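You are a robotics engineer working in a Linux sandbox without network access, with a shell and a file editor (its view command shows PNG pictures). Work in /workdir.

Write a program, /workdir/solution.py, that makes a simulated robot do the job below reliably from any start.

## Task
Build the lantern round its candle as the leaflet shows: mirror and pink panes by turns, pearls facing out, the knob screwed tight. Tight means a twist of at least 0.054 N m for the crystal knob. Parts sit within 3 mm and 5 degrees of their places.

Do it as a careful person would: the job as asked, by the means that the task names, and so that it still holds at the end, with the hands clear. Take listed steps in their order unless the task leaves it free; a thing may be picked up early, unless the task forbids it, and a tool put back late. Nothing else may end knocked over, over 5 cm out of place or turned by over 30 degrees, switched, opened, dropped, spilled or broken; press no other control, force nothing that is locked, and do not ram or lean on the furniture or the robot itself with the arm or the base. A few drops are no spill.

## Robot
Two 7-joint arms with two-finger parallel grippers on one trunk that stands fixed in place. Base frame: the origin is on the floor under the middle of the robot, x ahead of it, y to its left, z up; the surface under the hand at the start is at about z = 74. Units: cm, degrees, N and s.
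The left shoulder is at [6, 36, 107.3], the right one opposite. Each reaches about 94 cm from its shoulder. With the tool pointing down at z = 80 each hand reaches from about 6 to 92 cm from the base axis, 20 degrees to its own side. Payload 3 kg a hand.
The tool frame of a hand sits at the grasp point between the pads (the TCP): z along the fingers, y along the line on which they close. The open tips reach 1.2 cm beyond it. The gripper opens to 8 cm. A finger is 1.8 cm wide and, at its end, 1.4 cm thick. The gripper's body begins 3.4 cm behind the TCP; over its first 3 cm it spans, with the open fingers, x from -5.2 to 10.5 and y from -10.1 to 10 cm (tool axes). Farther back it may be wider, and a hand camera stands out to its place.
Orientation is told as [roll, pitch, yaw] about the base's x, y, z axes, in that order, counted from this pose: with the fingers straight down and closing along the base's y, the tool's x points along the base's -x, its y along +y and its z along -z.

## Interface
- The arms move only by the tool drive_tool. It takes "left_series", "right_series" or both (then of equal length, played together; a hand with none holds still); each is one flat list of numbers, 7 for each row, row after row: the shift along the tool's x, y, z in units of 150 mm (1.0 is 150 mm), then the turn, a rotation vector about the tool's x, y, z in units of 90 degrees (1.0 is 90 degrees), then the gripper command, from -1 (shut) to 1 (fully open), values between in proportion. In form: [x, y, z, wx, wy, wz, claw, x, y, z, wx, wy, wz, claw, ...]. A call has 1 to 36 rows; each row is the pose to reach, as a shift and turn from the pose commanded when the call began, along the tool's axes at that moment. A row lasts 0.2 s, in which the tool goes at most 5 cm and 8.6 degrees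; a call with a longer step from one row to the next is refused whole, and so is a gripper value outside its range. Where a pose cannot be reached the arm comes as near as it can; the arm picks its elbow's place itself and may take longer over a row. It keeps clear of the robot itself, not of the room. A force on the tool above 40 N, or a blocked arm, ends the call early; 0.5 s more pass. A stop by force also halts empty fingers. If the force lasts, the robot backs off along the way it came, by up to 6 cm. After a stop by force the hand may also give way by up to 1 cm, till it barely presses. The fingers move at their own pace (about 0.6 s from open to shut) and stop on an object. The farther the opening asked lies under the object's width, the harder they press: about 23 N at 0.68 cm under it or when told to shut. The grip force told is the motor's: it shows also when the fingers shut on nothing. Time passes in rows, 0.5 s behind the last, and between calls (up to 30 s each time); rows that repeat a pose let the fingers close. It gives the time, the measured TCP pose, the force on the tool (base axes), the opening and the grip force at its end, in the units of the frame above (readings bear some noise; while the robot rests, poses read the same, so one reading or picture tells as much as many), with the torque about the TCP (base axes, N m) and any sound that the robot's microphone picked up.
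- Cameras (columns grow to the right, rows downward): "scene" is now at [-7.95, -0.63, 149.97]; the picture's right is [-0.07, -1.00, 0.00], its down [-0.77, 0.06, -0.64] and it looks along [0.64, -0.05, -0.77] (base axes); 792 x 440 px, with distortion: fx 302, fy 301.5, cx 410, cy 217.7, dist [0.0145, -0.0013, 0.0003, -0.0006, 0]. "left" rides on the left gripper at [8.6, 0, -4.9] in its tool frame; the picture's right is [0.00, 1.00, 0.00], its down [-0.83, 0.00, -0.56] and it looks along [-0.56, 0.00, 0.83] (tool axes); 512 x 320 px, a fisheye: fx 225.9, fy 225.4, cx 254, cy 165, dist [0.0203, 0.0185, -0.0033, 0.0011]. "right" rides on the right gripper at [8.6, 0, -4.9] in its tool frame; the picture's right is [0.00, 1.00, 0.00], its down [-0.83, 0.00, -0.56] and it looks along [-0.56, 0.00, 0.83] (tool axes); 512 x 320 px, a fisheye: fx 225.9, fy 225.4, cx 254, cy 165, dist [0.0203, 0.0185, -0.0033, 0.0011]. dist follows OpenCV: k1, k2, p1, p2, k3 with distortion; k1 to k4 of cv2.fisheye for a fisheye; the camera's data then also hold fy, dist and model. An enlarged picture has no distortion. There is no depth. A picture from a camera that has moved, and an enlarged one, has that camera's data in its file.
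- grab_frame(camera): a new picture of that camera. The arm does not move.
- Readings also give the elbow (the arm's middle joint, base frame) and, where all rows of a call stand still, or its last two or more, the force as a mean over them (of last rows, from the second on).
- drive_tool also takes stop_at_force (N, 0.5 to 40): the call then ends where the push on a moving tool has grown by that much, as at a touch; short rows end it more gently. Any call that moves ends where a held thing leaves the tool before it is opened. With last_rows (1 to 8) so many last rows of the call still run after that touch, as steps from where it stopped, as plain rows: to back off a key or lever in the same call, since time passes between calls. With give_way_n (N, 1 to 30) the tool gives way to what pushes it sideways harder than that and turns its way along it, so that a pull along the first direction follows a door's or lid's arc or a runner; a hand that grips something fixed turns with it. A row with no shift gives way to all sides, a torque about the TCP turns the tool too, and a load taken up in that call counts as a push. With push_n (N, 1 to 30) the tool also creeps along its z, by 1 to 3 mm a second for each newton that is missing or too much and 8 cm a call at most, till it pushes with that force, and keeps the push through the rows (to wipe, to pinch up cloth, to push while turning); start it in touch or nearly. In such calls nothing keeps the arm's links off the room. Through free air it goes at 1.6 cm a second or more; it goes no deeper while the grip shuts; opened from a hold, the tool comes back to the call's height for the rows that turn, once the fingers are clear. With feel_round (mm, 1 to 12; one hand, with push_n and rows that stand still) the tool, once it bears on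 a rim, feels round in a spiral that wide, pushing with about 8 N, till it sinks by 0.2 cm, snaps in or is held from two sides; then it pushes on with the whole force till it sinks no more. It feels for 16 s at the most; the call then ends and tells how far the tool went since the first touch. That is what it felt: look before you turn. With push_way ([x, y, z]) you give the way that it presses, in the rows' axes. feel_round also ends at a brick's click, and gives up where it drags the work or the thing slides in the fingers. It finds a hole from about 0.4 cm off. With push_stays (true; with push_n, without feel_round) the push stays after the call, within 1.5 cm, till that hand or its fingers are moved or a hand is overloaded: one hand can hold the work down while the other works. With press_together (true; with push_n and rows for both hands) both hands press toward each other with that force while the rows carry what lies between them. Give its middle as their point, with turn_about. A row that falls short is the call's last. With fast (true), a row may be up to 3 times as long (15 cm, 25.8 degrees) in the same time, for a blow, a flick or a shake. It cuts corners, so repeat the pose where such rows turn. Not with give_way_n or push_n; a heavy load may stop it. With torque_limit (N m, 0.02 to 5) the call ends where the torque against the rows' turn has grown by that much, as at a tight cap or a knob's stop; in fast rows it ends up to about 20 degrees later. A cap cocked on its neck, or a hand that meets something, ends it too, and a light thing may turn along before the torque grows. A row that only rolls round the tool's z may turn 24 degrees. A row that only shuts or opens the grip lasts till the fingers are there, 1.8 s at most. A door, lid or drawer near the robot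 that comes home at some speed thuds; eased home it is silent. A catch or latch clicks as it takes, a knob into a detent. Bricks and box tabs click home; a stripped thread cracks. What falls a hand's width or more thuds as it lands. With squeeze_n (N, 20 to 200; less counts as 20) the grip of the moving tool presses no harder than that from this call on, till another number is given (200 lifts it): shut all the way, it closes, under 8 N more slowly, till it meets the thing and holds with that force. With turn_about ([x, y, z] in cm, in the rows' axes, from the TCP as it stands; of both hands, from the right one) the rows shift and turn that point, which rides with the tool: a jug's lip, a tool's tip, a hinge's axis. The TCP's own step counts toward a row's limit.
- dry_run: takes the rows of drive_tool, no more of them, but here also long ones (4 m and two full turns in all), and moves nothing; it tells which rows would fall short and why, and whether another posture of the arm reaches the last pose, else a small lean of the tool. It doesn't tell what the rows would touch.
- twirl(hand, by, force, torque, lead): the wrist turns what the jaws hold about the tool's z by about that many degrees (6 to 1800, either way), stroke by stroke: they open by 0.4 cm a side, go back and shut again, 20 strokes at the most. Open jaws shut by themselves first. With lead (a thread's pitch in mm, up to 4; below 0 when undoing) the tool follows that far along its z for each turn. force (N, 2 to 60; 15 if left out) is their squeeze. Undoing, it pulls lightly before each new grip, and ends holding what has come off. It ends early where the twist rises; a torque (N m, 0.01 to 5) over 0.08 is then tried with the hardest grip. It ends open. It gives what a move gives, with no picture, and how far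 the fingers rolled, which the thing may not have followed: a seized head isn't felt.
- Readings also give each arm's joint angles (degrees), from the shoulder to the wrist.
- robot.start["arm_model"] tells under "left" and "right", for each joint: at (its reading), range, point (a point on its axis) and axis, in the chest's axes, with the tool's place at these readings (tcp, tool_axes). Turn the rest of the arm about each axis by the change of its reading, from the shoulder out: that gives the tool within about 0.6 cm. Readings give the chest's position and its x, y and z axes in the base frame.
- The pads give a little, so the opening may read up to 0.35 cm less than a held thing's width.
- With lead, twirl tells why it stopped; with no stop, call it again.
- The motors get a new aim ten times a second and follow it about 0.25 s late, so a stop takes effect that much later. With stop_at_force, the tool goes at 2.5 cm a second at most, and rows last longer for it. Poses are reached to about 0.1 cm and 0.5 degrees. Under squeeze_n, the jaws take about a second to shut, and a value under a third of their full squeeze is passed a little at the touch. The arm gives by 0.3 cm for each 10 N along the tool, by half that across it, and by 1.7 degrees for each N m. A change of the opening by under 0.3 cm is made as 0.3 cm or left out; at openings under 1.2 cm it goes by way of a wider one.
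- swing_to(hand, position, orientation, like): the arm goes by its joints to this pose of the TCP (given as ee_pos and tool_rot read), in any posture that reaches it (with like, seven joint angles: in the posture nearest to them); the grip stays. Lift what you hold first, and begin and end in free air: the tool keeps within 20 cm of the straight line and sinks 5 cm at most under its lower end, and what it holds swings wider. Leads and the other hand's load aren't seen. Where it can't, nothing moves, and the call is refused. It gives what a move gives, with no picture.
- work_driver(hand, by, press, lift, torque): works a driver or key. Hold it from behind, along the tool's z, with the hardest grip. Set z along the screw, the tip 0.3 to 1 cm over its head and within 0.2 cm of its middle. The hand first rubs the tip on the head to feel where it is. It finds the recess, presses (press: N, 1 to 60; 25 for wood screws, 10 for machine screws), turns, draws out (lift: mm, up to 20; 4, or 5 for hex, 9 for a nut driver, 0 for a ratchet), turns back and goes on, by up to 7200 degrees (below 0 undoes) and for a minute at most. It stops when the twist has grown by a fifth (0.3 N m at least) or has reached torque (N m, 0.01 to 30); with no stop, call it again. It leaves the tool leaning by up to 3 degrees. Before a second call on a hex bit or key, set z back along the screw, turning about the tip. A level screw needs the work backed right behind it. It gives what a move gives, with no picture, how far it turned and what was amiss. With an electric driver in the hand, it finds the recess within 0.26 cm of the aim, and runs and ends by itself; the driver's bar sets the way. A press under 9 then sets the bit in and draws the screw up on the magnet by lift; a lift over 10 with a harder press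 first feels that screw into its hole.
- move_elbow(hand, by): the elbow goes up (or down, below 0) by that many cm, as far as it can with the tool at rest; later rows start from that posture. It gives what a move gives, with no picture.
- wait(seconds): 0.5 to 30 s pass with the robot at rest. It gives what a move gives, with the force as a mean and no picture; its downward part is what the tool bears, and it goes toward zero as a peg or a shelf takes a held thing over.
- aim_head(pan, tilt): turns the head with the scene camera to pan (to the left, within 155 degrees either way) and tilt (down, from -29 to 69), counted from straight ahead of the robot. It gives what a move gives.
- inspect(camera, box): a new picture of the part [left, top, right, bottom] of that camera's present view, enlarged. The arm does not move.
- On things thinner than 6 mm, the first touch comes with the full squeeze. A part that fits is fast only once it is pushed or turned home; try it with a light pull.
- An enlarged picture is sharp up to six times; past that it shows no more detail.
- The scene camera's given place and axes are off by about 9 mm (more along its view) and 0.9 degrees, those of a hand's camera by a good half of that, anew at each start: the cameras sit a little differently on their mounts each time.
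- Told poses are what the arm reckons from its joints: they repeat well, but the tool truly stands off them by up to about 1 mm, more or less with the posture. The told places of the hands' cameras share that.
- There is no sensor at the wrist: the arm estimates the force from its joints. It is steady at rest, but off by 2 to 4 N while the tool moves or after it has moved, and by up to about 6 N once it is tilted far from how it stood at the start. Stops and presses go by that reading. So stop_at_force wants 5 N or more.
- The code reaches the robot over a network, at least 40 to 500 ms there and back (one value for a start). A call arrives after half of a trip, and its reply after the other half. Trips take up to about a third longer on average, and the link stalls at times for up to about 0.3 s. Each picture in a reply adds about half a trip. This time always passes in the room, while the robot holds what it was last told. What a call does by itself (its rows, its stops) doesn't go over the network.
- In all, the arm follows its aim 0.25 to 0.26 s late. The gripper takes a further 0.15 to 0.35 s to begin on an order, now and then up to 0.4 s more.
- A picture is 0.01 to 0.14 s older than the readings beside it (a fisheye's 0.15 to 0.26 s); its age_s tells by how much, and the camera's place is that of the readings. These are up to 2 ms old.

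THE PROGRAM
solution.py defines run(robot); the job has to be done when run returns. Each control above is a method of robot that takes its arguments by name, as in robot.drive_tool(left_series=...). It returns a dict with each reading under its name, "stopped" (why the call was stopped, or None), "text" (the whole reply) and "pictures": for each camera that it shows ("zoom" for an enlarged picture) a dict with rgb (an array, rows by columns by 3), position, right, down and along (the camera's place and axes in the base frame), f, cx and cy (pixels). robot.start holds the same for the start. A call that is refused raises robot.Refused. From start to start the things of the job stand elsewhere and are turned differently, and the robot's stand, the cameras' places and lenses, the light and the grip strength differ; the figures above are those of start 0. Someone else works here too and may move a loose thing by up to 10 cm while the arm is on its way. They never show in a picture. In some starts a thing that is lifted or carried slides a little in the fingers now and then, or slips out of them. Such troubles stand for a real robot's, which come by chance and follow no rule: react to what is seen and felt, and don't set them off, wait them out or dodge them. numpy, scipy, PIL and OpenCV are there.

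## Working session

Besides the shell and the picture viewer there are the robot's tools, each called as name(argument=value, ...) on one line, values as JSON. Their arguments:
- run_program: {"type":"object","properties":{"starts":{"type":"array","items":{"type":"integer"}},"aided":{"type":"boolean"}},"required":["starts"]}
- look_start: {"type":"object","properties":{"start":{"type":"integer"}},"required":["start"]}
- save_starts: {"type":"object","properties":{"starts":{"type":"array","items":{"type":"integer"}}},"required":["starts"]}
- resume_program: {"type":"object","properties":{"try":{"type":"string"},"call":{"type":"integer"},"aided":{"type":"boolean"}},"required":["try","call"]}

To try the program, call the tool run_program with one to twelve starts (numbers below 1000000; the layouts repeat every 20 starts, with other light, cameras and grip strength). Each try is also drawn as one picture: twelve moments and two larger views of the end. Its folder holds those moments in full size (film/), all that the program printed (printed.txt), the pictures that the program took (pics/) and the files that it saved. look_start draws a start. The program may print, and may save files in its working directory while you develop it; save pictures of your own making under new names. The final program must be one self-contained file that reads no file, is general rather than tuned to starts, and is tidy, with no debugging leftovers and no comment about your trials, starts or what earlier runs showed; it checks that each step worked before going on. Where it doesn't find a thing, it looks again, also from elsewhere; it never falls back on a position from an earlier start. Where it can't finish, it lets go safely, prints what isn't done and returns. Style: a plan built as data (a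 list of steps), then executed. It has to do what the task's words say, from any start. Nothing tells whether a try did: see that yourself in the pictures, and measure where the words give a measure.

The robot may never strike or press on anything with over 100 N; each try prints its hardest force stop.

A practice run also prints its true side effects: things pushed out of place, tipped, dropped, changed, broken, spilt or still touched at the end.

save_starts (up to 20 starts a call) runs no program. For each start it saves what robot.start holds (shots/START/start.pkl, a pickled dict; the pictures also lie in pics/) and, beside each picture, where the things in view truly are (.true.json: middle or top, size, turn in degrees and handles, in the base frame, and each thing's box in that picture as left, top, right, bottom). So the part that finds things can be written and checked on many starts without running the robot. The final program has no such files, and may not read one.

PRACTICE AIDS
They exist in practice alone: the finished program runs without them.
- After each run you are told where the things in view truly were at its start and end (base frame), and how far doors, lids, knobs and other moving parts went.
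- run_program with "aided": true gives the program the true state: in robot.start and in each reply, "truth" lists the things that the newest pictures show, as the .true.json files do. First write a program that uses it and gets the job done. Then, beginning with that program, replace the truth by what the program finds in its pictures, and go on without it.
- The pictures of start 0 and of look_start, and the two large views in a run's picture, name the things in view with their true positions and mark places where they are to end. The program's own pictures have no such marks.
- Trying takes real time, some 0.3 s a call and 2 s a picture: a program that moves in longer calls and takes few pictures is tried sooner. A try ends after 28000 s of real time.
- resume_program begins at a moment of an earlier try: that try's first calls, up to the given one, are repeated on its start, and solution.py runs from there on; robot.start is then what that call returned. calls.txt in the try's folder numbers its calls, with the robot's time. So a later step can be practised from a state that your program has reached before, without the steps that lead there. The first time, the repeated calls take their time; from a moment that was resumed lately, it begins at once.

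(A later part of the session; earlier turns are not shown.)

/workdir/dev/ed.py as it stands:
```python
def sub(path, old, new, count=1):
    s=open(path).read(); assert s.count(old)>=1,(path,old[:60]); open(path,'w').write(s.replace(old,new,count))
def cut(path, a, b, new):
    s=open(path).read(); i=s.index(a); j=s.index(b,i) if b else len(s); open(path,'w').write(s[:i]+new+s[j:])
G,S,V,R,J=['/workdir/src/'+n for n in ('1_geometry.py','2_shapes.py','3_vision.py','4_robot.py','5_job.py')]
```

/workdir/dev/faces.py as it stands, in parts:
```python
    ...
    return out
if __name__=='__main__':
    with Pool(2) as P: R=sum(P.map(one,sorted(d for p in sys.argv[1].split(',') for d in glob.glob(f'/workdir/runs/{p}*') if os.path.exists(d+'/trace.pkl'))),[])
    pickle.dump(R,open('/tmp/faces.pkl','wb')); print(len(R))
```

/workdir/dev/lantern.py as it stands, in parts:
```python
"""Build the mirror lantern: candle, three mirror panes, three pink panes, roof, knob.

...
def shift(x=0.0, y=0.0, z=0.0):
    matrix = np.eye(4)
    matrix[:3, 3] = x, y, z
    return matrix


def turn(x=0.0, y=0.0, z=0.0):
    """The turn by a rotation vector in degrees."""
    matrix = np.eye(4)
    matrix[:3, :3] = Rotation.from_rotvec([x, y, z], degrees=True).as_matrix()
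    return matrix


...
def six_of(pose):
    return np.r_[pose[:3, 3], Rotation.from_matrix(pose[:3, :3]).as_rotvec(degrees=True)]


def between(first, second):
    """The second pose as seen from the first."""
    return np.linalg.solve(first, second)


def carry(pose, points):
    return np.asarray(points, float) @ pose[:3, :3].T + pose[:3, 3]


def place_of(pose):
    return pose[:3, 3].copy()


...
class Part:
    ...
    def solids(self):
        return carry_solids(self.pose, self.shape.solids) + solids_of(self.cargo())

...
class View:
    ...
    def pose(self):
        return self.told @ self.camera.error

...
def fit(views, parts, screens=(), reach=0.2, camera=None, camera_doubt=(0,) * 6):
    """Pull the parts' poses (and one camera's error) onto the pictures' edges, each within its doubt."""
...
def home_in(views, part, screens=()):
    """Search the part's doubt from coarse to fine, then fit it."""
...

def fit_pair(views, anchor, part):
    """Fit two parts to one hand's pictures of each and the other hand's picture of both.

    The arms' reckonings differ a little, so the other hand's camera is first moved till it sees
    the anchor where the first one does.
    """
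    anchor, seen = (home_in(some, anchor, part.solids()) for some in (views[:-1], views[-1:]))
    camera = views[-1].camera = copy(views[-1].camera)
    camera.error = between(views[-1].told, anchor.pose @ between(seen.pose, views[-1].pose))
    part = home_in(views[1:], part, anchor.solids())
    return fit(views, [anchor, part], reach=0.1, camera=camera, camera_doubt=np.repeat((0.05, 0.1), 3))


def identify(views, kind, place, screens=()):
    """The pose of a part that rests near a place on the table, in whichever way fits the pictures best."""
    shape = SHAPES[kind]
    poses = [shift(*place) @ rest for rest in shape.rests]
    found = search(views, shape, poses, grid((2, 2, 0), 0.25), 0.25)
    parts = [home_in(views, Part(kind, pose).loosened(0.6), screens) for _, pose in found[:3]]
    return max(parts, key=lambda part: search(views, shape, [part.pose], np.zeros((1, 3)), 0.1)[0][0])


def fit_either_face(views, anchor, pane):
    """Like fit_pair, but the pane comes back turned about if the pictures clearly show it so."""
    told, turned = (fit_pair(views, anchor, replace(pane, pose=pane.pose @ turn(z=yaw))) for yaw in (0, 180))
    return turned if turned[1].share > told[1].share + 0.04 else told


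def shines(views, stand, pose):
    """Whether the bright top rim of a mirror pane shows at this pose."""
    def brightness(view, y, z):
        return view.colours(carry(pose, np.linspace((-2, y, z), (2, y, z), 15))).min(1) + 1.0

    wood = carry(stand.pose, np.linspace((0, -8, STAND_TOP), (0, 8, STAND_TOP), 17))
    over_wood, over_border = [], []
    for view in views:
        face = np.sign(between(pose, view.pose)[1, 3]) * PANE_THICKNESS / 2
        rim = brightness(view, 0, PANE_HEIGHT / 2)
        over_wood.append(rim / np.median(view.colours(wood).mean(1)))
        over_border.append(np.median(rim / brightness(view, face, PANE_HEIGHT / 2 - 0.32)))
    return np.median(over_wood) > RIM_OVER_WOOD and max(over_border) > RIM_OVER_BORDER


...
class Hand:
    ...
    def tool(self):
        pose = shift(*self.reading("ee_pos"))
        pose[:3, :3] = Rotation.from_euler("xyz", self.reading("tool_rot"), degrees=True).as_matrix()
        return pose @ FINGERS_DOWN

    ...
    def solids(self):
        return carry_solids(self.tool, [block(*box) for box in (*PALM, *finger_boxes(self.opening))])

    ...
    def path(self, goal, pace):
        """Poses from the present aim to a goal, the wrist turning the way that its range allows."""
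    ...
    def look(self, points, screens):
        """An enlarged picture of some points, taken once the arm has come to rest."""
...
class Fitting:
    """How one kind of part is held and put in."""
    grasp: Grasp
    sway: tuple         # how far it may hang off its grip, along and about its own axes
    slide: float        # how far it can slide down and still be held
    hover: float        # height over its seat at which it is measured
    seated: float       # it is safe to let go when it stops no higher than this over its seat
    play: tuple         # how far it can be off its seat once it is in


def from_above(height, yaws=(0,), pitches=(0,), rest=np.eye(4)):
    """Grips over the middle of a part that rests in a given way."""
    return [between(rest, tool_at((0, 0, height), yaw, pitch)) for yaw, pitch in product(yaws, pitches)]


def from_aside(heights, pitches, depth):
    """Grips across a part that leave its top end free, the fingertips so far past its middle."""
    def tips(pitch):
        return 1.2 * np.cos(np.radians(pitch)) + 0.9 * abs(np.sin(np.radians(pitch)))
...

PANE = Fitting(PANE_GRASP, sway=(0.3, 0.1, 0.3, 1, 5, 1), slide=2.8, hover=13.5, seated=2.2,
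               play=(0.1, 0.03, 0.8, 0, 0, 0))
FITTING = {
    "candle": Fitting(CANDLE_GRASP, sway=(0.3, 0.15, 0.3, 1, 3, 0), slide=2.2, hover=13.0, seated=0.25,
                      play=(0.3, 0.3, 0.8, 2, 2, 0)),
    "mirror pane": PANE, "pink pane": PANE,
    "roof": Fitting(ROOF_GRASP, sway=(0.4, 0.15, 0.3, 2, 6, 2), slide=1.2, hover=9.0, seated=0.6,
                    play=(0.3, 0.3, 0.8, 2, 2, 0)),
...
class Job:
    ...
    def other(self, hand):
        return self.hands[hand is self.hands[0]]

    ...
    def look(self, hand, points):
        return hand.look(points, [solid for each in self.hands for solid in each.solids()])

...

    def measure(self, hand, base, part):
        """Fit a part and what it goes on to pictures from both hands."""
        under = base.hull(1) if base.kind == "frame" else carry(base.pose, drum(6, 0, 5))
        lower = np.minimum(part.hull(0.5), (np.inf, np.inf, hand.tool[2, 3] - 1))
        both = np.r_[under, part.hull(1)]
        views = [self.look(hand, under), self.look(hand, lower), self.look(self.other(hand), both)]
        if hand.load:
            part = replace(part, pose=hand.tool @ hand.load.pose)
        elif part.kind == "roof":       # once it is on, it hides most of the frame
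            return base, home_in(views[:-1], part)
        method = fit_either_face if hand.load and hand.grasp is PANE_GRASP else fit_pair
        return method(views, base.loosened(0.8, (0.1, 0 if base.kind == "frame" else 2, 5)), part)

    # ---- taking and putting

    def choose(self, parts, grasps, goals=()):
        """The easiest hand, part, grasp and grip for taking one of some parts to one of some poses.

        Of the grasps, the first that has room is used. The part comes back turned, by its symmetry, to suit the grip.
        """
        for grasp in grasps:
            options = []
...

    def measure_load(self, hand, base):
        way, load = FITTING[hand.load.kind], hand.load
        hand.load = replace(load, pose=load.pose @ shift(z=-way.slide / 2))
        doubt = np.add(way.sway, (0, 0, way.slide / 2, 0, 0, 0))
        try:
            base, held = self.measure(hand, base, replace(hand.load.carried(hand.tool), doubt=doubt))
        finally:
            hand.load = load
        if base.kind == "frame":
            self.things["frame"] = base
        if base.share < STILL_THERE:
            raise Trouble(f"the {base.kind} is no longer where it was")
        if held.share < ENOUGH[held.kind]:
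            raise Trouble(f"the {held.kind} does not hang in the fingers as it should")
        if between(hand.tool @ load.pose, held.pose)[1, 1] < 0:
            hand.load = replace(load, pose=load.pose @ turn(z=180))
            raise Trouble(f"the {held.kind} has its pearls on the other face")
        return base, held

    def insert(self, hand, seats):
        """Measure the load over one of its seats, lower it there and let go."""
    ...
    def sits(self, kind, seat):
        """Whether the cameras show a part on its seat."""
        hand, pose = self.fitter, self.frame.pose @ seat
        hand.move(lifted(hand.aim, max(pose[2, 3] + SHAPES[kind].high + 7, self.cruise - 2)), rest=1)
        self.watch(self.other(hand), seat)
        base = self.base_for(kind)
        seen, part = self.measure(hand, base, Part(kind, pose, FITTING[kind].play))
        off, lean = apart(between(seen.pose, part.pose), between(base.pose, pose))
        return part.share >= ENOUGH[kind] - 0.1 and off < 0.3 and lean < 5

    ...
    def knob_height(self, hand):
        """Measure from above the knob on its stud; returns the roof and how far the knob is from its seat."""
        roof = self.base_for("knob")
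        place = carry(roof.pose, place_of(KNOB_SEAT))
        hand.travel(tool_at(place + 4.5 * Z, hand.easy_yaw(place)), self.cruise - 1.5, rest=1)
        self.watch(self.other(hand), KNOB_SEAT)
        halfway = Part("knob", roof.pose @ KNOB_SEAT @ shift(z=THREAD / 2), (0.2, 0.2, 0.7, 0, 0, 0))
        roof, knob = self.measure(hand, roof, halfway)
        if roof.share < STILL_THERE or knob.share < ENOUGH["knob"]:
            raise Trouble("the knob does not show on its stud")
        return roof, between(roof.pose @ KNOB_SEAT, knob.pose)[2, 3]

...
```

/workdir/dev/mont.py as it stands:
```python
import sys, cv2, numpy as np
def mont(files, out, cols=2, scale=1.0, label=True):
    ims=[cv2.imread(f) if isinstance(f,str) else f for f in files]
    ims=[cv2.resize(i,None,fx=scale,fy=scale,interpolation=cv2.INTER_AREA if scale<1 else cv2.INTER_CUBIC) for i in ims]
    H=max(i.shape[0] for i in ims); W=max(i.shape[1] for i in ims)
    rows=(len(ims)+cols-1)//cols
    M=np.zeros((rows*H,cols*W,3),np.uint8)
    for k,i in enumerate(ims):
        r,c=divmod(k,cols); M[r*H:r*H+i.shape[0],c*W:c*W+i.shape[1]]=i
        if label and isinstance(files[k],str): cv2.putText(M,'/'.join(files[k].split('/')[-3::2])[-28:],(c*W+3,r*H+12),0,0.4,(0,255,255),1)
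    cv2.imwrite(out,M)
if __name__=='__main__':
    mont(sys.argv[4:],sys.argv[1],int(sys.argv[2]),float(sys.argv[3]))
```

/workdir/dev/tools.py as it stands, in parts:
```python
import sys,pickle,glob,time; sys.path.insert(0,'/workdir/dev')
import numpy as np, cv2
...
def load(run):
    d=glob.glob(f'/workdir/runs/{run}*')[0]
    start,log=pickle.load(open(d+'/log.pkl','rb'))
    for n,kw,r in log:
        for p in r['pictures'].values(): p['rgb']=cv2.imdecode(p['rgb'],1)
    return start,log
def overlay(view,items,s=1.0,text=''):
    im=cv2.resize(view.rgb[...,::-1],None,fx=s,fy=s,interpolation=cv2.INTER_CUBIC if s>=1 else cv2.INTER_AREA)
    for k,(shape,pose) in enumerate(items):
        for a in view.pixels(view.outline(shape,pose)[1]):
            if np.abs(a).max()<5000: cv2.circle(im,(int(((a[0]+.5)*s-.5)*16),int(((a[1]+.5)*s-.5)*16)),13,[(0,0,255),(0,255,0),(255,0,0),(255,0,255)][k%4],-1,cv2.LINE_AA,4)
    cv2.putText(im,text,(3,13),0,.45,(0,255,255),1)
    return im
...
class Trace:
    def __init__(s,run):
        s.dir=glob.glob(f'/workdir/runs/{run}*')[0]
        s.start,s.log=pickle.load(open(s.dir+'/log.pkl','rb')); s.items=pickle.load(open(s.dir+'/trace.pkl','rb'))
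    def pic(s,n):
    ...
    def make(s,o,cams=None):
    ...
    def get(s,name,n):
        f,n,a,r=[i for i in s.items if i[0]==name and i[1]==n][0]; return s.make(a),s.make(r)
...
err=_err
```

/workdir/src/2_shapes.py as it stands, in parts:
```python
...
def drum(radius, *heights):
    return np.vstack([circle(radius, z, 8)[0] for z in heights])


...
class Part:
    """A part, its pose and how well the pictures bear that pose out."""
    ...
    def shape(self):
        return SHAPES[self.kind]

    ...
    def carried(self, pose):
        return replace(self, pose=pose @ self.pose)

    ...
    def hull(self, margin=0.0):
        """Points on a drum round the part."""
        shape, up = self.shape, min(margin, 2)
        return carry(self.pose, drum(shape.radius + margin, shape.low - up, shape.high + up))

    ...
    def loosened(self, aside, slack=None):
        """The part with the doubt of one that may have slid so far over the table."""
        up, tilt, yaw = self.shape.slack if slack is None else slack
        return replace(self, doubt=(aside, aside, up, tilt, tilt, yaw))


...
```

```bash
cd /workdir; cat > dev/hang.py <<'E'
"""How the measured held pane lies against the tool: python3 dev/hang.py 028"""
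import sys; sys.path.insert(0,'/workdir/dev')
from tools import *
R=[]
for d in sorted(x for p in sys.argv[1].split(',') for x in glob.glob(f'/workdir/runs/{p}*')):
    items=pickle.load(open(d+'/trace.pkl','rb')); st,log=pickle.load(open(d+'/log.pkl','rb'))
    for f,n,a,r in items:
        if f in('fit_either_face','fit_pair') and 'pane' in a[2]['kind'] and a[2]['doubt'][4]>1:
            six=six_of(between(a[2]['pose'],r[1]['pose']))
            truth=next(log[k-1][2]['truth'] for k in range(n,0,-1) if log[k-1][2].get('truth'))
            o=min((o for o in truth if o['name']==a[2]['kind']),key=lambda o:np.linalg.norm(o['centre']-place_of(r[1]['pose'])))
            R.append((d.split('/')[-1].replace('_start','/'),n,a[2]['kind'],six,r[1]['share'],o['tilt']))
for kind in('mirror pane','pink pane'):
    A=np.array([r[3] for r in R if r[2]==kind and abs(r[3][5])<90]); print(kind,len(A),'mean',A.mean(0),'sd',A.std(0),'max',np.abs(A).max(0))
for r in R:
    if abs(r[3][5])>1.2 or abs(r[3][3])>.8 or abs(r[3][4])>1.3 or abs(r[3][1])>.12: print(*r[:3],r[3],f'{r[4]:.2f}',r[5])
E
python3 dev/hang.py 028,027,023
```

```text
mirror pane 115 mean [ 0.02  0.01  1.39 -0.01  0.02  0.34] sd [0.08 0.07 0.33 0.15 0.16 0.82] max [0.21 0.19 1.54 0.41 0.6  2.85]
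pink pane 119 mean [ 0.    0.02  1.29 -0.02  0.02  0.13] sd [0.11 0.07 0.55 0.21 0.84 0.35] max [0.39 0.16 1.76 0.58 4.87 1.44]
023/102 140 mirror pane [-0.06  0.02  1.49 -0.05 -0.07 -1.34] 0.92 0
023/103 259 pink pane [-0.1   0.16  1.46 -0.05 -0.06  0.22] 0.80 0
023/104 199 mirror pane [ 0.1  -0.02  1.39 -0.17  0.02 -1.2 ] 0.88 0
023/106 257 pink pane [ 0.16 -0.16  1.47 -0.04 -0.89  0.61] 0.83 0
023/107 167 mirror pane [-0.1  -0.12  1.45  0.2   0.14  1.1 ] 0.87 0
023/108 138 mirror pane [-0.09 -0.13  1.44  0.05 -0.29  1.62] 0.79 0
023/108 156 mirror pane [-0.01 -0.09  1.4   0.07 -0.02  1.69] 0.86 0
023/108 204 mirror pane [ 0.09  0.09  1.47  0.05 -0.04  1.85] 0.96 0
023/108 236 mirror pane [-0.04  0.04  1.49  0.17 -0.08  1.35] 0.94 0
023/112 158 mirror pane [ 0.09  0.1   1.47 -0.   -0.12  1.32] 0.93 0
023/113 228 pink pane [ 0.16  0.13  1.48  0.01 -0.12  0.15] 0.90 0
027/143 140 mirror pane [-0.11 -0.06  1.4  -0.02  0.17  2.44] 0.84 0
027/147 137 mirror pane [-0.17 -0.06  1.38 -0.06 -0.06  1.9 ] 0.85 0
027/147 166 mirror pane [0.05 0.02 1.43 0.11 0.21 1.21] 0.95 0
027/147 196 mirror pane [0.06 0.09 1.43 0.05 0.02 1.51] 0.93 0
027/147 225 pink pane [-0.23  0.09  1.57  0.46 -2.19  0.08] 0.53 0
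027/147 232 pink pane [-0.23  0.12  1.52  0.58 -1.8   0.16] 0.48 2
027/147 241 pink pane [-0.04  0.12 -0.29 -0.08 -3.05 -0.65] 0.53 0
027/147 248 pink pane [-0.39  0.01 -0.19  0.38  4.87 -1.23] 0.51 3
027/147 255 pink pane [-0.2   0.12 -0.24  0.21  1.95 -0.09] 0.52 5
027/147 262 pink pane [-0.18  0.12 -0.3   0.55  2.8   0.22] 0.50 2
027/147 271 pink pane [-0.21  0.12  1.53  0.4  -0.52  0.24] 0.57 0
027/147 283 pink pane [-0.18  0.12  1.5   0.3  -1.85 -0.16] 0.56 0
027/147 298 pink pane [-0.24 -0.12 -0.17  0.05  1.31  0.21] 0.48 0
027/147 318 pink pane [-0.22  0.13  1.57  0.31  0.93  0.09] 0.53 1
027/158 227 pink pane [ 0.08  0.15  1.46 -0.06 -0.01  0.48] 0.87 0
028/147 160 mirror pane [-0.13 -0.06  1.39 -0.24 -0.02  1.85] 0.85 0
028/147 221 mirror pane [0.03 0.15 1.51 0.   0.11 1.45] 0.92 0
028/160 167 mirror pane [ 0.04  0.14  1.42 -0.08 -0.02  2.85] 0.96 0
028/160 180 mirror pane [ 0.03  0.16  1.44 -0.01 -0.06  2.77] 0.83 0
028/160 193 mirror pane [ 0.06  0.19  1.41 -0.01  0.11  2.76] 0.96 1
028/161 234 pink pane [-0.09  0.09  1.4  -0.1  -0.04 -1.44] 0.71 0
028/162 167 mirror pane [ 0.07  0.09  1.45 -0.09  0.33  1.63] 0.95 0
028/162 198 mirror pane [-0.07  0.08  1.46 -0.01 -0.37  1.42] 0.86 0
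028/163 249 pink pane [ 0.05  0.15  1.49  0.08  0.01 -0.16] 0.86 0
028/164 233 pink pane [-0.19  0.01 -0.35 -0.05  3.15 -0.09] 0.67 0
028/164 277 pink pane [-0.08  0.14  1.44 -0.32  0.12  0.36] 0.84 0
028/165 289 pink pane [ 0.03  0.13  1.53 -0.44 -0.15  0.04] 0.88 0
028/166 261 pink pane [-0.08 -0.02  1.43  0.24  2.07  0.06] 0.78 0
028/167 195 mirror pane [ 0.01  0.12  1.44  0.19 -0.03  0.46] 0.92 0
```

```bash
cd /workdir; grep -n -A8 'Done: slide a mirror pane into side 3' runs/028_start164/out.txt | cut -c1-250; cat > /tmp/v.py <<'E'
import sys; sys.path.insert(0,'/workdir/dev')
from tools import *
ims=[]
for run,n in (('028_start164',233),('028_start166',261)):
    T=Trace(run); a,r=T.get('fit_either_face',n)
    for v in a[0][1:]:
        ims.append(overlay(v,[],1.5)); ims.append(overlay(v,[(r[1].shape,r[1].pose)],1.5))
mont(ims,'/workdir/m.png',4,1.0)
E
python3 /tmp/v.py
```

```text
66:Done: slide a mirror pane into side 3
67-   [221] home_in 0.3s: stand 1.00/212 err -0.07 -0.10 -0.07 yaw -0.5 tilt 0.0/0
68-   [223] feel left x1 short 0.09 (enough 0.30) at [55.51 19.22 83.41] t 375.9
69-   [233] fit_either_face 2.3s: frame 0.88/908 err -0.06 -0.06 -0.03 yaw -0.2 tilt 0.0/0 | pink pane 0.67/529 err -0.10 -0.13 -1.87 yaw -0.4 tilt 3.2/0
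70-   [240] fit_either_face 2.6s: frame 0.86/894 err -0.03 -0.06 -0.02 yaw -0.2 tilt 0.0/0 | pink pane 0.69/513 err 0.15 0.04 -1.78 yaw -0.6 tilt 3.6/3
71-   [247] fit_either_face 2.5s: frame 0.88/926 err -0.07 -0.10 -0.03 yaw -0.2 tilt 0.0/0 | pink pane 0.91/448 err -0.00 -0.08 -0.01 yaw 0.0 tilt 0.3/0
72-   [249] feel left x1 short 0.39 (enough 0.60) at [51.53 -2.88 84.05] t 416.3
73-   [258] fit_pair 1.5s: frame 0.89/872 err -0.05 -0.05 -0.03 yaw -0.2 tilt 0.0/0 | pink pane 0.78/306 err -0.01 -0.11 -0.04 yaw -0.2 tilt 0.0/0
74-Done: slide a pink pane into side 0
```

View /workdir/m.png

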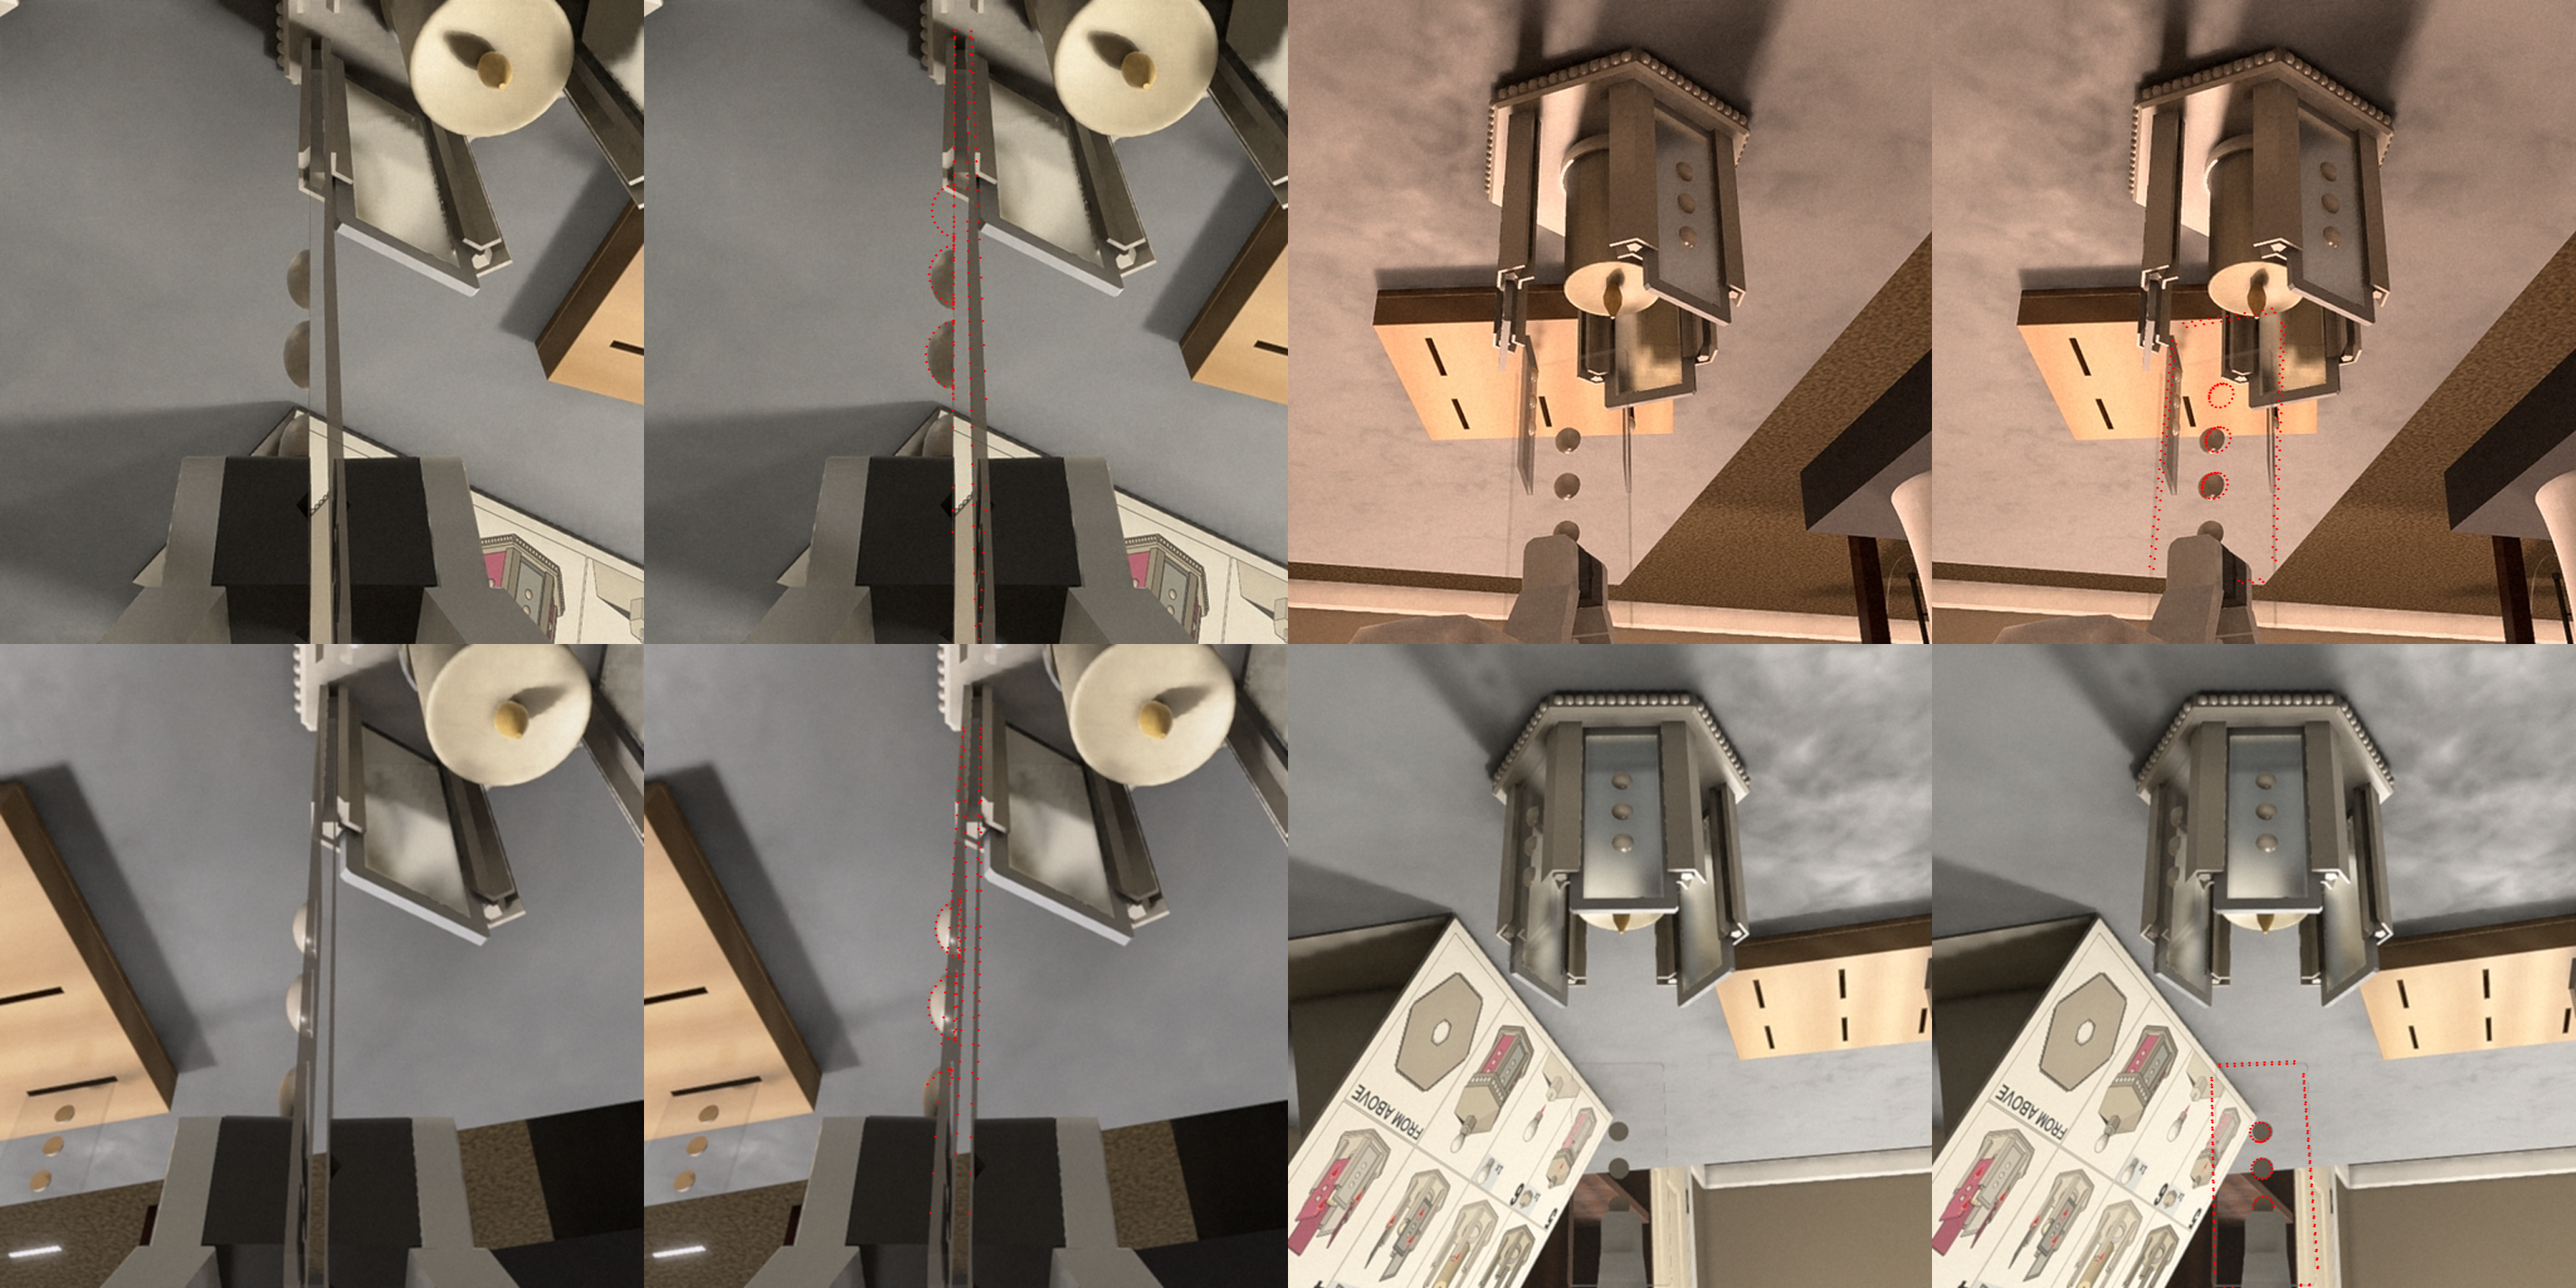

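```bash
cd /workdir; cat src/1_geometry.py | sed -n 1,146p; sed -n '/^class Part/,$p' src/2_shapes.py
```

```text
"""Build the mirror lantern: candle, three mirror panes, three pink panes, roof, knob.

Parts are found by fitting edge models to enlarged pictures. One hand carries a part while the
other hand's camera checks how it hangs in the fingers and where it has to go.
Units: cm, degrees, N. Poses are 4 x 4 matrices in the base frame.
"""
from contextlib import suppress
from copy import copy
from dataclasses import dataclass, replace
from functools import cached_property
from itertools import product

import cv2
import numpy as np
from scipy.optimize import least_squares
from scipy.spatial.transform import Rotation

# ------------------------------------------------------------------ geometry

X, Y, Z = np.eye(3)
TAN30 = np.tan(np.pi / 6)
STAR = np.array([way / np.linalg.norm(way) for way in product((-1, 0, 1), repeat=3) if any(way)])


def shift(x=0.0, y=0.0, z=0.0):
    matrix = np.eye(4)
    matrix[:3, 3] = x, y, z
    return matrix


def turn(x=0.0, y=0.0, z=0.0):
    """The turn by a rotation vector in degrees."""
    matrix = np.eye(4)
    matrix[:3, :3] = Rotation.from_rotvec([x, y, z], degrees=True).as_matrix()
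    return matrix


def nudge(six):
    return shift(*six[:3]) @ turn(*six[3:])


def six_of(pose):
    return np.r_[pose[:3, 3], Rotation.from_matrix(pose[:3, :3]).as_rotvec(degrees=True)]


def between(first, second):
    """The second pose as seen from the first."""
    return np.linalg.solve(first, second)


def carry(pose, points):
    return np.asarray(points, float) @ pose[:3, :3].T + pose[:3, 3]


def place_of(pose):
    return pose[:3, 3].copy()


def placed(pose, place):
    moved = pose.copy()
    moved[:3, 3] = place
    return moved


def lifted(pose, height):
    return placed(pose, [*pose[:2, 3], height])


def heading(vector):
    return np.degrees(np.arctan2(vector[1], vector[0]))


def toward(angle):
    return turn(z=angle)[:3, 0]


def tilt_of(pose):
    return np.degrees(np.arccos(np.clip(pose[2, 2], -1, 1)))


def wrap(angle, period=360.0):
    return (angle + period / 2) % period - period / 2


def unit(vector):
    return vector / (np.linalg.norm(vector, axis=-1, keepdims=True) + 1e-12)


def grid(reach, cell):
    """Offsets out to a reach along x, y and z, one to a cell."""
    steps = [np.arange(-round(side / cell), round(side / cell) + 1) * cell for side in reach]
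    return np.stack(np.meshgrid(*steps), -1).reshape(-1, 3)


def apart(first, second):
    """The distance between two poses and the angle between their z axes."""
    return np.linalg.norm(place_of(first) - place_of(second)), tilt_of(between(first, second))


def span(first, second):
    """The distance between two places as seen from above."""
    return np.linalg.norm((np.asarray(first) - second)[..., :2], axis=-1)


def prism(outline, low, high):
    """A convex upright solid as rows of outward planes (normal, offset)."""
    outline = np.array(outline, float)[:, :2]
    sides = np.roll(outline, -1, 0) - outline
    normals = unit(np.c_[sides[:, 1], -sides[:, 0]])
    normals *= np.sign(((outline - outline.mean(0)) * normals).sum(1))[:, None]
    walls = np.c_[normals, np.zeros(len(outline)), (normals * outline).sum(1)]
    return np.r_[walls, [[0, 0, 1, high], [0, 0, -1, -low]]]


def block(x0, x1, y0, y1, z0, z1):
    return prism([(x0, y0), (x1, y0), (x1, y1), (x0, y1)], z0, z1)


def fill(x0, x1, y0, y1, z0, z1):
    """Points all through a box, its corners among them."""
    sides = [np.linspace(low, high, 2 + int((high - low) / 1.2)) for low, high in ((x0, x1), (y0, y1), (z0, z1))]
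    return np.stack(np.meshgrid(*sides), -1).reshape(-1, 3)


def room(pose, boxes, points):
    """How near the nearest of some points comes to some boxes in a pose's frame; below 0 inside them."""
    points, boxes = carry(np.linalg.inv(pose), points)[:, None], np.array(boxes)
    return np.maximum(boxes[:, ::2] - points, points - boxes[:, 1::2]).max(2).min(initial=np.inf)


def carry_solids(pose, solids):
    turned = [planes[:, :3] @ pose[:3, :3].T for planes in solids]
    return [np.c_[normals, planes[:, 3] + normals @ pose[:3, 3]] for normals, planes in zip(turned, solids)]


def hidden(points, eye, solids):
    """Which points have a solid between themselves and the eye."""
    found = np.zeros(len(points), bool)
    for planes in solids:
        room = planes[:, 3] - 0.03 - points @ planes[:, :3].T
        rate = (eye - points) @ planes[:, :3].T
        cut = room / np.where(np.abs(rate) < 1e-9, 1e-9, rate)
        found |= np.where(rate < 0, cut, 0).max(1) < np.where(rate >= 0, cut, 1).min(1)
    return found


class Part:
    """A part, its pose and how well the pictures bear that pose out."""
    kind: str
    pose: np.ndarray
    doubt: tuple = (0,) * 6     # of the pose, along and about the part's level axes
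    riders: tuple = ()          # the parts that sit in or on it, with poses in its own frame
    share: float = 0.0          # of its visible edge samples, those that lie on an edge in the pictures
    count: int = 0              # visible edge samples

    @property
    def shape(self):
        return SHAPES[self.kind]

    @property
    def name(self):
        return self.kind.replace("fallen ", "")

    @property
    def place(self):
        return place_of(self.pose)

    @property
    def axes(self):
        """A level frame at the part, turned as the part is."""
        return shift(*self.place) @ turn(z=heading(self.pose[:, 0]))

    def carried(self, pose):
        return replace(self, pose=pose @ self.pose)

    def nudged(self, six):
        return self.carried(self.axes @ nudge(six) @ np.linalg.inv(self.axes))

    def cargo(self):
        return [rider.carried(self.pose) for rider in self.riders]

    def solids(self):
        return carry_solids(self.pose, self.shape.solids) + solids_of(self.cargo())

    def hull(self, margin=0.0):
        """Points on a drum round the part."""
        shape, up = self.shape, min(margin, 2)
        return carry(self.pose, drum(shape.radius + margin, shape.low - up, shape.high + up))

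    def skin(self):
        return carry(self.pose, self.shape.skin)

    def loosened(self, aside, slack=None):
        """The part with the doubt of one that may have slid so far over the table."""
        up, tilt, yaw = self.shape.slack if slack is None else slack
        return replace(self, doubt=(aside, aside, up, tilt, tilt, yaw))


def solids_of(parts):
    return [solid for part in parts for solid in part.solids()]


def with_riders(parts):
    return [each for part in parts for each in (part, *part.cargo())]
```

```bash
cd /workdir; cat > /tmp/e1.py <<'E'
import sys; sys.path.insert(0,'/workdir/dev')
from tools import *
from multiprocessing import Pool
def one(d):
    out=[]
    try: T=Trace(d.split('/')[-1])
    except Exception as e: return out
    for f,n,a,r in T.items:
        if f in('fit_either_face','fit_pair') and len(a)==3 and 'pane' in a[2]['kind'] and a[2]['doubt'][4]>1:
            (views,anchor,part),old=T.make(a),T.make(r)
            firm=replace(part,pose=part.pose@shift(z=1.4),doubt=(.3,.1,.3,1,.5,0)); slid=replace(part,doubt=(.3,.1,1.7,1,5,0))
            anchor,seen=(home_in(s,anchor,firm.solids()) for s in (views[:-1],views[-1:]))
            error=between(views[-1].told,anchor.pose@between(seen.pose,views[-1].pose)); res=[]
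            for g in (firm,slid,*[replace(g,pose=g.pose@turn(z=180)) for g in (firm,slid)]):
                camera=views[-1].camera=copy(views[-1].camera); camera.error=error
                p=home_in(views[1:],g,anchor.solids())
                A,p=fit(views,[anchor,p],reach=.1,camera=camera,camera_doubt=np.repeat((.05,.1),3))
                e=err(p,T.truth(n)); ea=err(A,T.truth(n))
                res.append((p.share,*(e[0]-ea[0]),e[1],e[2],e[3]))
            out.append((d.split('/')[-1],n,part.kind,np.array(res)))
    return out
if __name__=='__main__':
    ds=sorted(x for p in sys.argv[1].split(',') for x in glob.glob(f'/workdir/runs/{p}*'))
    R=sum(Pool(2).map(one,ds,1),[]); pickle.dump(R,open(sys.argv[2],'wb')); print(len(R))
E
OMP_NUM_THREADS=1 OPENBLAS_NUM_THREADS=1 timeout 570 python3 /tmp/e1.py 028,027,023 /tmp/e1.pkl
```

```text
234
```

```bash
cd /workdir; cat > /tmp/e2.py <<'E'
import pickle,sys,numpy as np
np.set_printoptions(precision=2,suppress=True,linewidth=190)
R=pickle.load(open(sys.argv[1],'rb')); m=float(sys.argv[2])
E={}
for d,n,k,r in R:
    b=0
    for i in range(1,4):
        if r[i,0]>r[b,0]+m: b=i
    e=r[b]; E.setdefault(k,[]).append([e[0],np.hypot(e[1],e[2]),abs(e[3]),abs(e[4]) if abs(e[4])<90 else 0,abs(e[5]-e[6]), r[0,0]-r[1,0], r[:2,0].max()-r[2:,0].max()])
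    if b or np.hypot(e[1],e[2])>.15 or abs(e[3])>.25 or abs(e[4])>1.5 or abs(e[5]-e[6])>1 or e[0]<.7 or r[1,0]>r[0,0]+.02: print(d,n,k,r[:,0],b,e[1:])
for k,v in E.items(): v=np.array(v); print(k,'min',v.min(0),'med',np.median(v,0),'max',v.max(0))
E
python3 /tmp/e2.py /tmp/e1.pkl 0.04
```

```text
023_start102 289 pink pane [0.72 0.78 0.54 0.54] 1 [ 0.04 -0.05  0.01 -0.66  0.56  0.  ]
023_start106 197 mirror pane [0.73 0.89 0.58 0.64] 1 [ 0.01 -0.08 -0.03  0.59  0.74  1.  ]
023_start108 147 mirror pane [0.83 0.82 0.93 0.93] 2 [-0.03  0.03 -0.03 -0.38  0.31  0.  ]
023_start108 165 mirror pane [0.85 0.85 0.95 0.95] 2 [ 0.04 -0.    0.01  0.42  0.11  0.  ]
023_start108 265 pink pane [0.68 0.68 0.54 0.51] 0 [ 0.01  0.06 -0.    0.16  0.89  0.  ]
023_start112 188 mirror pane [0.62 0.89 0.65 0.69] 1 [ 0.06  0.09 -0.03  0.38  0.17  0.  ]
027_start126 408 pink pane [0.83 0.83 0.5  0.46] 0 [  -0.06    0.01    0.06 -179.82    0.09  180.  ]
027_start142 141 mirror pane [0.81 0.9  0.74 0.75] 1 [0.1  0.03 0.   0.37 0.26 0.  ]
027_start147 225 pink pane [0.55 0.53 0.8  0.8 ] 2 [ 0.01 -0.02 -0.02 -0.15  0.37  0.  ]
027_start147 232 pink pane [0.51 0.49 0.79 0.79] 2 [-0.08  0.01 -0.04 -0.64  2.14  2.  ]
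027_start147 241 pink pane [0.55 0.52 0.81 0.66] 2 [-0.04  0.03  0.02 -0.15  0.15  0.  ]
027_start147 248 pink pane [0.48 0.42 0.79 0.62] 2 [-0.06 -0.    0.04 -0.35  2.94  3.  ]
027_start147 255 pink pane [0.58 0.51 0.8  0.71] 2 [-0.04 -0.04  0.01  0.14  4.97  5.  ]
027_start147 262 pink pane [0.54 0.5  0.79 0.66] 2 [-0.09  0.03 -0.02  0.04  1.99  2.  ]
027_start147 271 pink pane [0.54 0.57 0.9  0.75] 2 [-0.06  0.03 -0.03 -0.35  0.29  0.  ]
027_start147 283 pink pane [0.56 0.57 0.79 0.79] 2 [-0.07 -0.04 -0.01 -0.35  0.25  0.  ]
027_start147 298 pink pane [0.57 0.45 0.82 0.61] 2 [ 0.06 -0.03  0.02 -0.35  0.24  0.  ]
027_start147 306 pink pane [0.53 0.52 0.92 0.76] 2 [ 0.08 -0.01 -0.02 -0.35  0.19  0.  ]
027_start147 318 pink pane [0.54 0.55 0.8  0.8 ] 2 [-0.01  0.01 -0.02 -0.35  0.47  1.  ]
027_start148 257 pink pane [0.63 0.79 0.5  0.6 ] 1 [ 0.04 -0.05 -0.04  0.37  0.64  0.  ]
028_start147 251 pink pane [0.59 0.82 0.48 0.48] 1 [-0.08  0.02  0.01 -0.04  0.47  0.  ]
028_start165 200 mirror pane [0.83 0.9  0.59 0.65] 1 [ 0.06  0.01  0.04 -0.71  0.7   1.  ]
028_start167 256 pink pane [0.84 0.89 0.78 0.76] 1 [ 0.02 -0.06 -0.02 -0.16  0.62  0.  ]
mirror pane min [ 0.77  0.01  0.    0.01  0.01 -0.26 -0.11] med [0.9  0.05 0.03 0.3  0.21 0.   0.18] max [0.99 0.12 0.07 0.89 0.59 0.01 0.33]
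pink pane min [ 0.68  0.01  0.    0.    0.01 -0.23 -0.38] med [0.84 0.06 0.02 0.26 0.27 0.   0.22] max [  0.97   0.15   0.09   0.95 179.91   0.18   0.46]
```

```bash
cd /workdir; python3 - <<'E'
import sys; sys.path.insert(0,'dev')
from ed import *
cut(V,'def fit_pair(views, anchor, part):','def identify(', '''def fit_pair(views, anchor, guesses):
    """Fit two parts to one hand's pictures of each and the other hand's picture of both.

    The arms' reckonings differ a little, so the other hand's camera is first moved till it sees the anchor where
    the first one does. Of the guesses at the second part, a later one is taken only if it fits clearly better.
    """
    anchor, seen = (home_in(some, anchor, guesses[0].solids()) for some in (views[:-1], views[-1:]))
    error, best = between(views[-1].told, anchor.pose @ between(seen.pose, views[-1].pose)), None
    camera = views[-1].camera = copy(views[-1].camera)
    for guess in guesses:
        camera.error = error
        part = home_in(views[1:], guess, anchor.solids())
        pair = fit(views, [anchor, part], reach=0.1, camera=camera, camera_doubt=np.repeat((0.05, 0.1), 3))
        if best is None or pair[1].share > best[1].share + 0.04:
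            best = pair
    return best


''')
cut(V,'def fit_either_face(','def shines(','')
cut(J,'    def measure(self, hand, base, part):','    # ---- taking and putting','''    def measure(self, hand, base, guesses):
        """Fit a part, from some guesses at it, and what it goes on to pictures from both hands."""
        under = base.hull(1) if base.kind == "frame" else carry(base.pose, drum(6, 0, 5))
        over, before = np.vstack([guess.hull(0.5) for guess in guesses]), hand.tool
        lower = np.minimum(over, (np.inf, np.inf, hand.tool[2, 3] - 1))
        views = [self.look(hand, under), self.look(hand, lower), self.look(self.other(hand), np.r_[under, over])]
        if hand.load:
            guesses = [guess.carried(hand.tool @ np.linalg.inv(before)) for guess in guesses]
        elif guesses[0].kind == "roof":     # once it is on, it hides most of the frame
            return base, home_in(views[:-1], guesses[0])
        return fit_pair(views, base.loosened(0.8, (0.1, 0 if base.kind == "frame" else 2, 5)), guesses)

''')
cut(J,'    def measure_load(self, hand, base):','        if base.kind == "frame":\n            self.things["frame"] = base','''    def measure_load(self, hand, base):
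        load = hand.load
        base, held = self.measure(hand, base, FITTING[load.kind].hangings(load.carried(hand.tool)))
''')
sub(J,'''    play: tuple         # how far it can be off its seat once it is in
''','''    play: tuple         # how far it can be off its seat once it is in

    def hangings(self, part):
        """The ways in which a part may hang that was gripped at this pose."""
        doubt = np.add(self.sway, (0, 0, self.slide / 2, 0, 0, 0))
        slid = replace(part, pose=part.pose @ shift(z=-self.slide / 2), doubt=doubt)
        if not part.shape.thin:
            return [slid]
        firm = replace(part, doubt=np.minimum(self.sway, 1))        # a pane shows too little to go by the search alone
        return [replace(guess, pose=guess.pose @ turn(z=yaw)) for yaw in (0, 180) for guess in (firm, slid)]
''')
sub(J,'sway=(0.3, 0.1, 0.3, 1, 5, 1), slide=2.8','sway=(0.3, 0.1, 0.3, 1, 5, 0), slide=2.8')
sub(J,'self.measure(hand, base, Part(kind, pose, FITTING[kind].play))','self.measure(hand, base, [Part(kind, pose, FITTING[kind].play)])')
sub(J,'self.measure(hand, roof, halfway)','self.measure(hand, roof, [halfway])')
E
grep -n "thin" src/*.py; sed -n '/^class Shape/,/^def /p' src/2_shapes.py
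```

```text
src/2_shapes.py:58:        self.thin = False           # it is known by its outline alone, which tells nothing from the side
src/2_shapes.py:86:        if self.thin and abs(unit(eye)[1]) < 0.15:
src/2_shapes.py:188:    shape.thin = True
src/2_shapes.py:237:    """The kinds as which a thing may be found on the table."""
src/3_vision.py:93:        """For each direction, the evidence of an edge within so many pixels, less the clutter there."""
src/3_vision.py:165:    """Pull the parts' poses (and one camera's error) onto the pictures' edges, each within its doubt."""
src/3_vision.py:296:    """The likeliest poses (with scores) of a part that rests on the table within reach of a place."""
src/4_robot.py:17:    """Trying again is of no use while things stand as they do."""
src/4_robot.py:101:        """How far a pose lies beyond the arm's reach; below 0 within it."""
src/4_robot.py:158:        """Go toward a goal till the tool is near enough or bears on something; returns how far short it is."""
src/5_job.py:11:# The share of its edges that has to show before a thing counts as found, and as still where it was.
src/5_job.py:41:        if not part.shape.thin:
src/5_job.py:102:        self.things = {}        # name -> the part on the table, as a hand's camera last saw it
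src/5_job.py:112:        return self.things["frame"]
src/5_job.py:116:        return self.frame.place[1] if "frame" in self.things else 0
src/5_job.py:138:        return [part for name, part in self.things.items() if name not in names]
src/5_job.py:141:        if name in self.things:
src/5_job.py:142:            self.leads[name] = self.things.pop(name).place
src/5_job.py:151:        with the forearm or near something, a failure there before."""
src/5_job.py:160:        """Whether a hand can get near enough to a grip, and its fingers shut there on nothing else."""
src/5_job.py:176:    def make_room(self, hand, place, within=34):
src/5_job.py:177:        if span(place_of(self.other(hand).tool), place) < within:
src/5_job.py:209:        """Where a thing was last seen, then where the head sees its like, then all over the table."""
src/5_job.py:210:        yield self.things[name].place if name in self.things else self.leads[name]
src/5_job.py:216:        """Look for a thing round a place; returns whether closer pictures bear it out."""
src/5_job.py:231:                    self.things[name] = part
src/5_job.py:237:            return self.things[name]
src/5_job.py:243:        self.things["frame"] = replace(self.frame, pose=self.frame.pose @ turn(z=60 * sides), riders=riders)
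src/5_job.py:276:            for thing, hand in product(parts, (hand for hand in self.hands if not hand.load)):
src/5_job.py:277:                near = self.obstacles(thing)
src/5_job.py:278:                side = 400 * (hand is not self.hand_for(thing.place)) - 5 * span(thing.place, self.other(hand).shoulder)
src/5_job.py:282:                        part = replace(thing, pose=thing.pose @ turn(z=yaw))
src/5_job.py:294:        The guide is the thing on the table by which the last correction is made: the part or its stand.
src/5_job.py:305:            if guide.shape.thin:
src/5_job.py:325:            self.things[guide.name] = replace(guide, riders=tuple(left))
src/5_job.py:331:            raise Trouble(f"the fingers met something at the {part.kind}")
src/5_job.py:383:        free = all(span(way, thing.place).min() > thing.shape.radius + 14 for thing in self.others())
src/5_job.py:396:            self.things["frame"] = base
src/5_job.py:412:        self.make_room(hand, base.place, within=21)
src/5_job.py:459:        self.things["frame"] = replace(self.frame, riders=(*self.frame.riders, Part(kind, seats[0])))
src/5_job.py:483:        self.things["frame"] = replace(frame, pose=pose)
src/5_job.py:511:        self.things["stand"] = replace(stand, riders=tuple(pane for pane in panes if pane))
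src/5_job.py:552:            return [pane for pane in self.things["stand"].cargo() if pane.kind == name]
src/5_job.py:558:        if "stand" not in self.things:
src/5_job.py:570:        return self.take(standing(), [PANE_GRASP], goals, guide=self.things["stand"])
src/5_job.py:639:                raise Trouble("the fingers met something over the knob")
class Shape:
    """A part's edges in its own frame, and the convex solids that hide some of them.

    An edge sample is a row of point, direction and contrast. Contrast is 1 where the picture
    gets brighter across the edge, -1 where it gets darker and 0 where that is not known.
    """

    def __init__(self, radius, low, high, rests=(), slack=(0, 0, 0), blur=0.035):
        self.radius, self.low, self.high, self.size = radius, low, high, max(radius, -low, high)
        self.rests = rests          # the ways in which it may stand or lie on the table
        self.slack = slack          # how far its height, tilt and yaw may be from the nearest of those
        self.blur = blur            # how far its true edges may be from the samples
        self.thin = False           # it is known by its outline alone, which tells nothing from the side
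        self.samples, self.filling = np.zeros((0, 7)), np.zeros((0, 3))
        self.solids, self.cylinders, self.balls = [], [], []

    @cached_property
    def skin(self):
        """The points that a hand has to keep clear of."""
        return np.r_[self.samples[:, :3], self.filling]

    @staticmethod
    def rows(points, directions, contrast=0):
        return np.c_[points, np.broadcast_to(directions, points.shape), np.full(len(points), contrast)]

    def line(self, start, end, count, contrast=0):
        start, end = np.array(start, float), np.array(end, float)
        points = start + (0.05 + 0.9 * (np.arange(count)[:, None] + 0.5) / count) * (end - start)
        self.samples = np.r_[self.samples, self.rows(points, unit(end - start), contrast)]

    def loop(self, corners, spacing):
        for start, end in zip(corners, np.roll(corners, -1, 0)):
            self.line(start, end, max(1, round(np.linalg.norm(end - start) / spacing)))

    def ring(self, radius, z, count, pose=np.eye(4)):
        points, directions = circle(radius, z, count)
        self.samples = np.r_[self.samples, self.rows(carry(pose, points), directions @ pose[:3, :3].T)]

    def edges(self, eye):
        """The samples that an eye at this place sees, the outlines of round forms included."""
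        if self.thin and abs(unit(eye)[1]) < 0.15:
            return self.samples[:0]
        rows = [self.samples]
        for radius, low, high, count in self.cylinders:
            spread = np.degrees(np.arccos(min(1, radius / (np.hypot(*eye[:2]) + 1e-9))))
            for side in (spread, -spread):
                foot = radius * toward(heading(eye) + side)
                rows.append(self.rows(foot + np.linspace(low, high, count)[:, None] * Z, Z))
        for centre, radius, count, cut in self.balls:
            sight = unit(eye - centre)
            across = unit(np.cross(sight, X if abs(sight[0]) < 0.9 else Y))
            axes = np.array([across, np.cross(sight, across), sight])
            ahead = radius ** 2 / np.linalg.norm(eye - centre)
            points, directions = circle(np.sqrt(radius ** 2 - ahead ** 2), ahead, count)
            outline = self.rows(centre + points @ axes, directions @ axes)
            rows.append(outline[outline[:, :3] @ cut[:3] < cut[3]])
        rows = np.vstack(rows)
        return rows[~hidden(rows[:, :3], eye, self.solids)]


def frame_shape():
```

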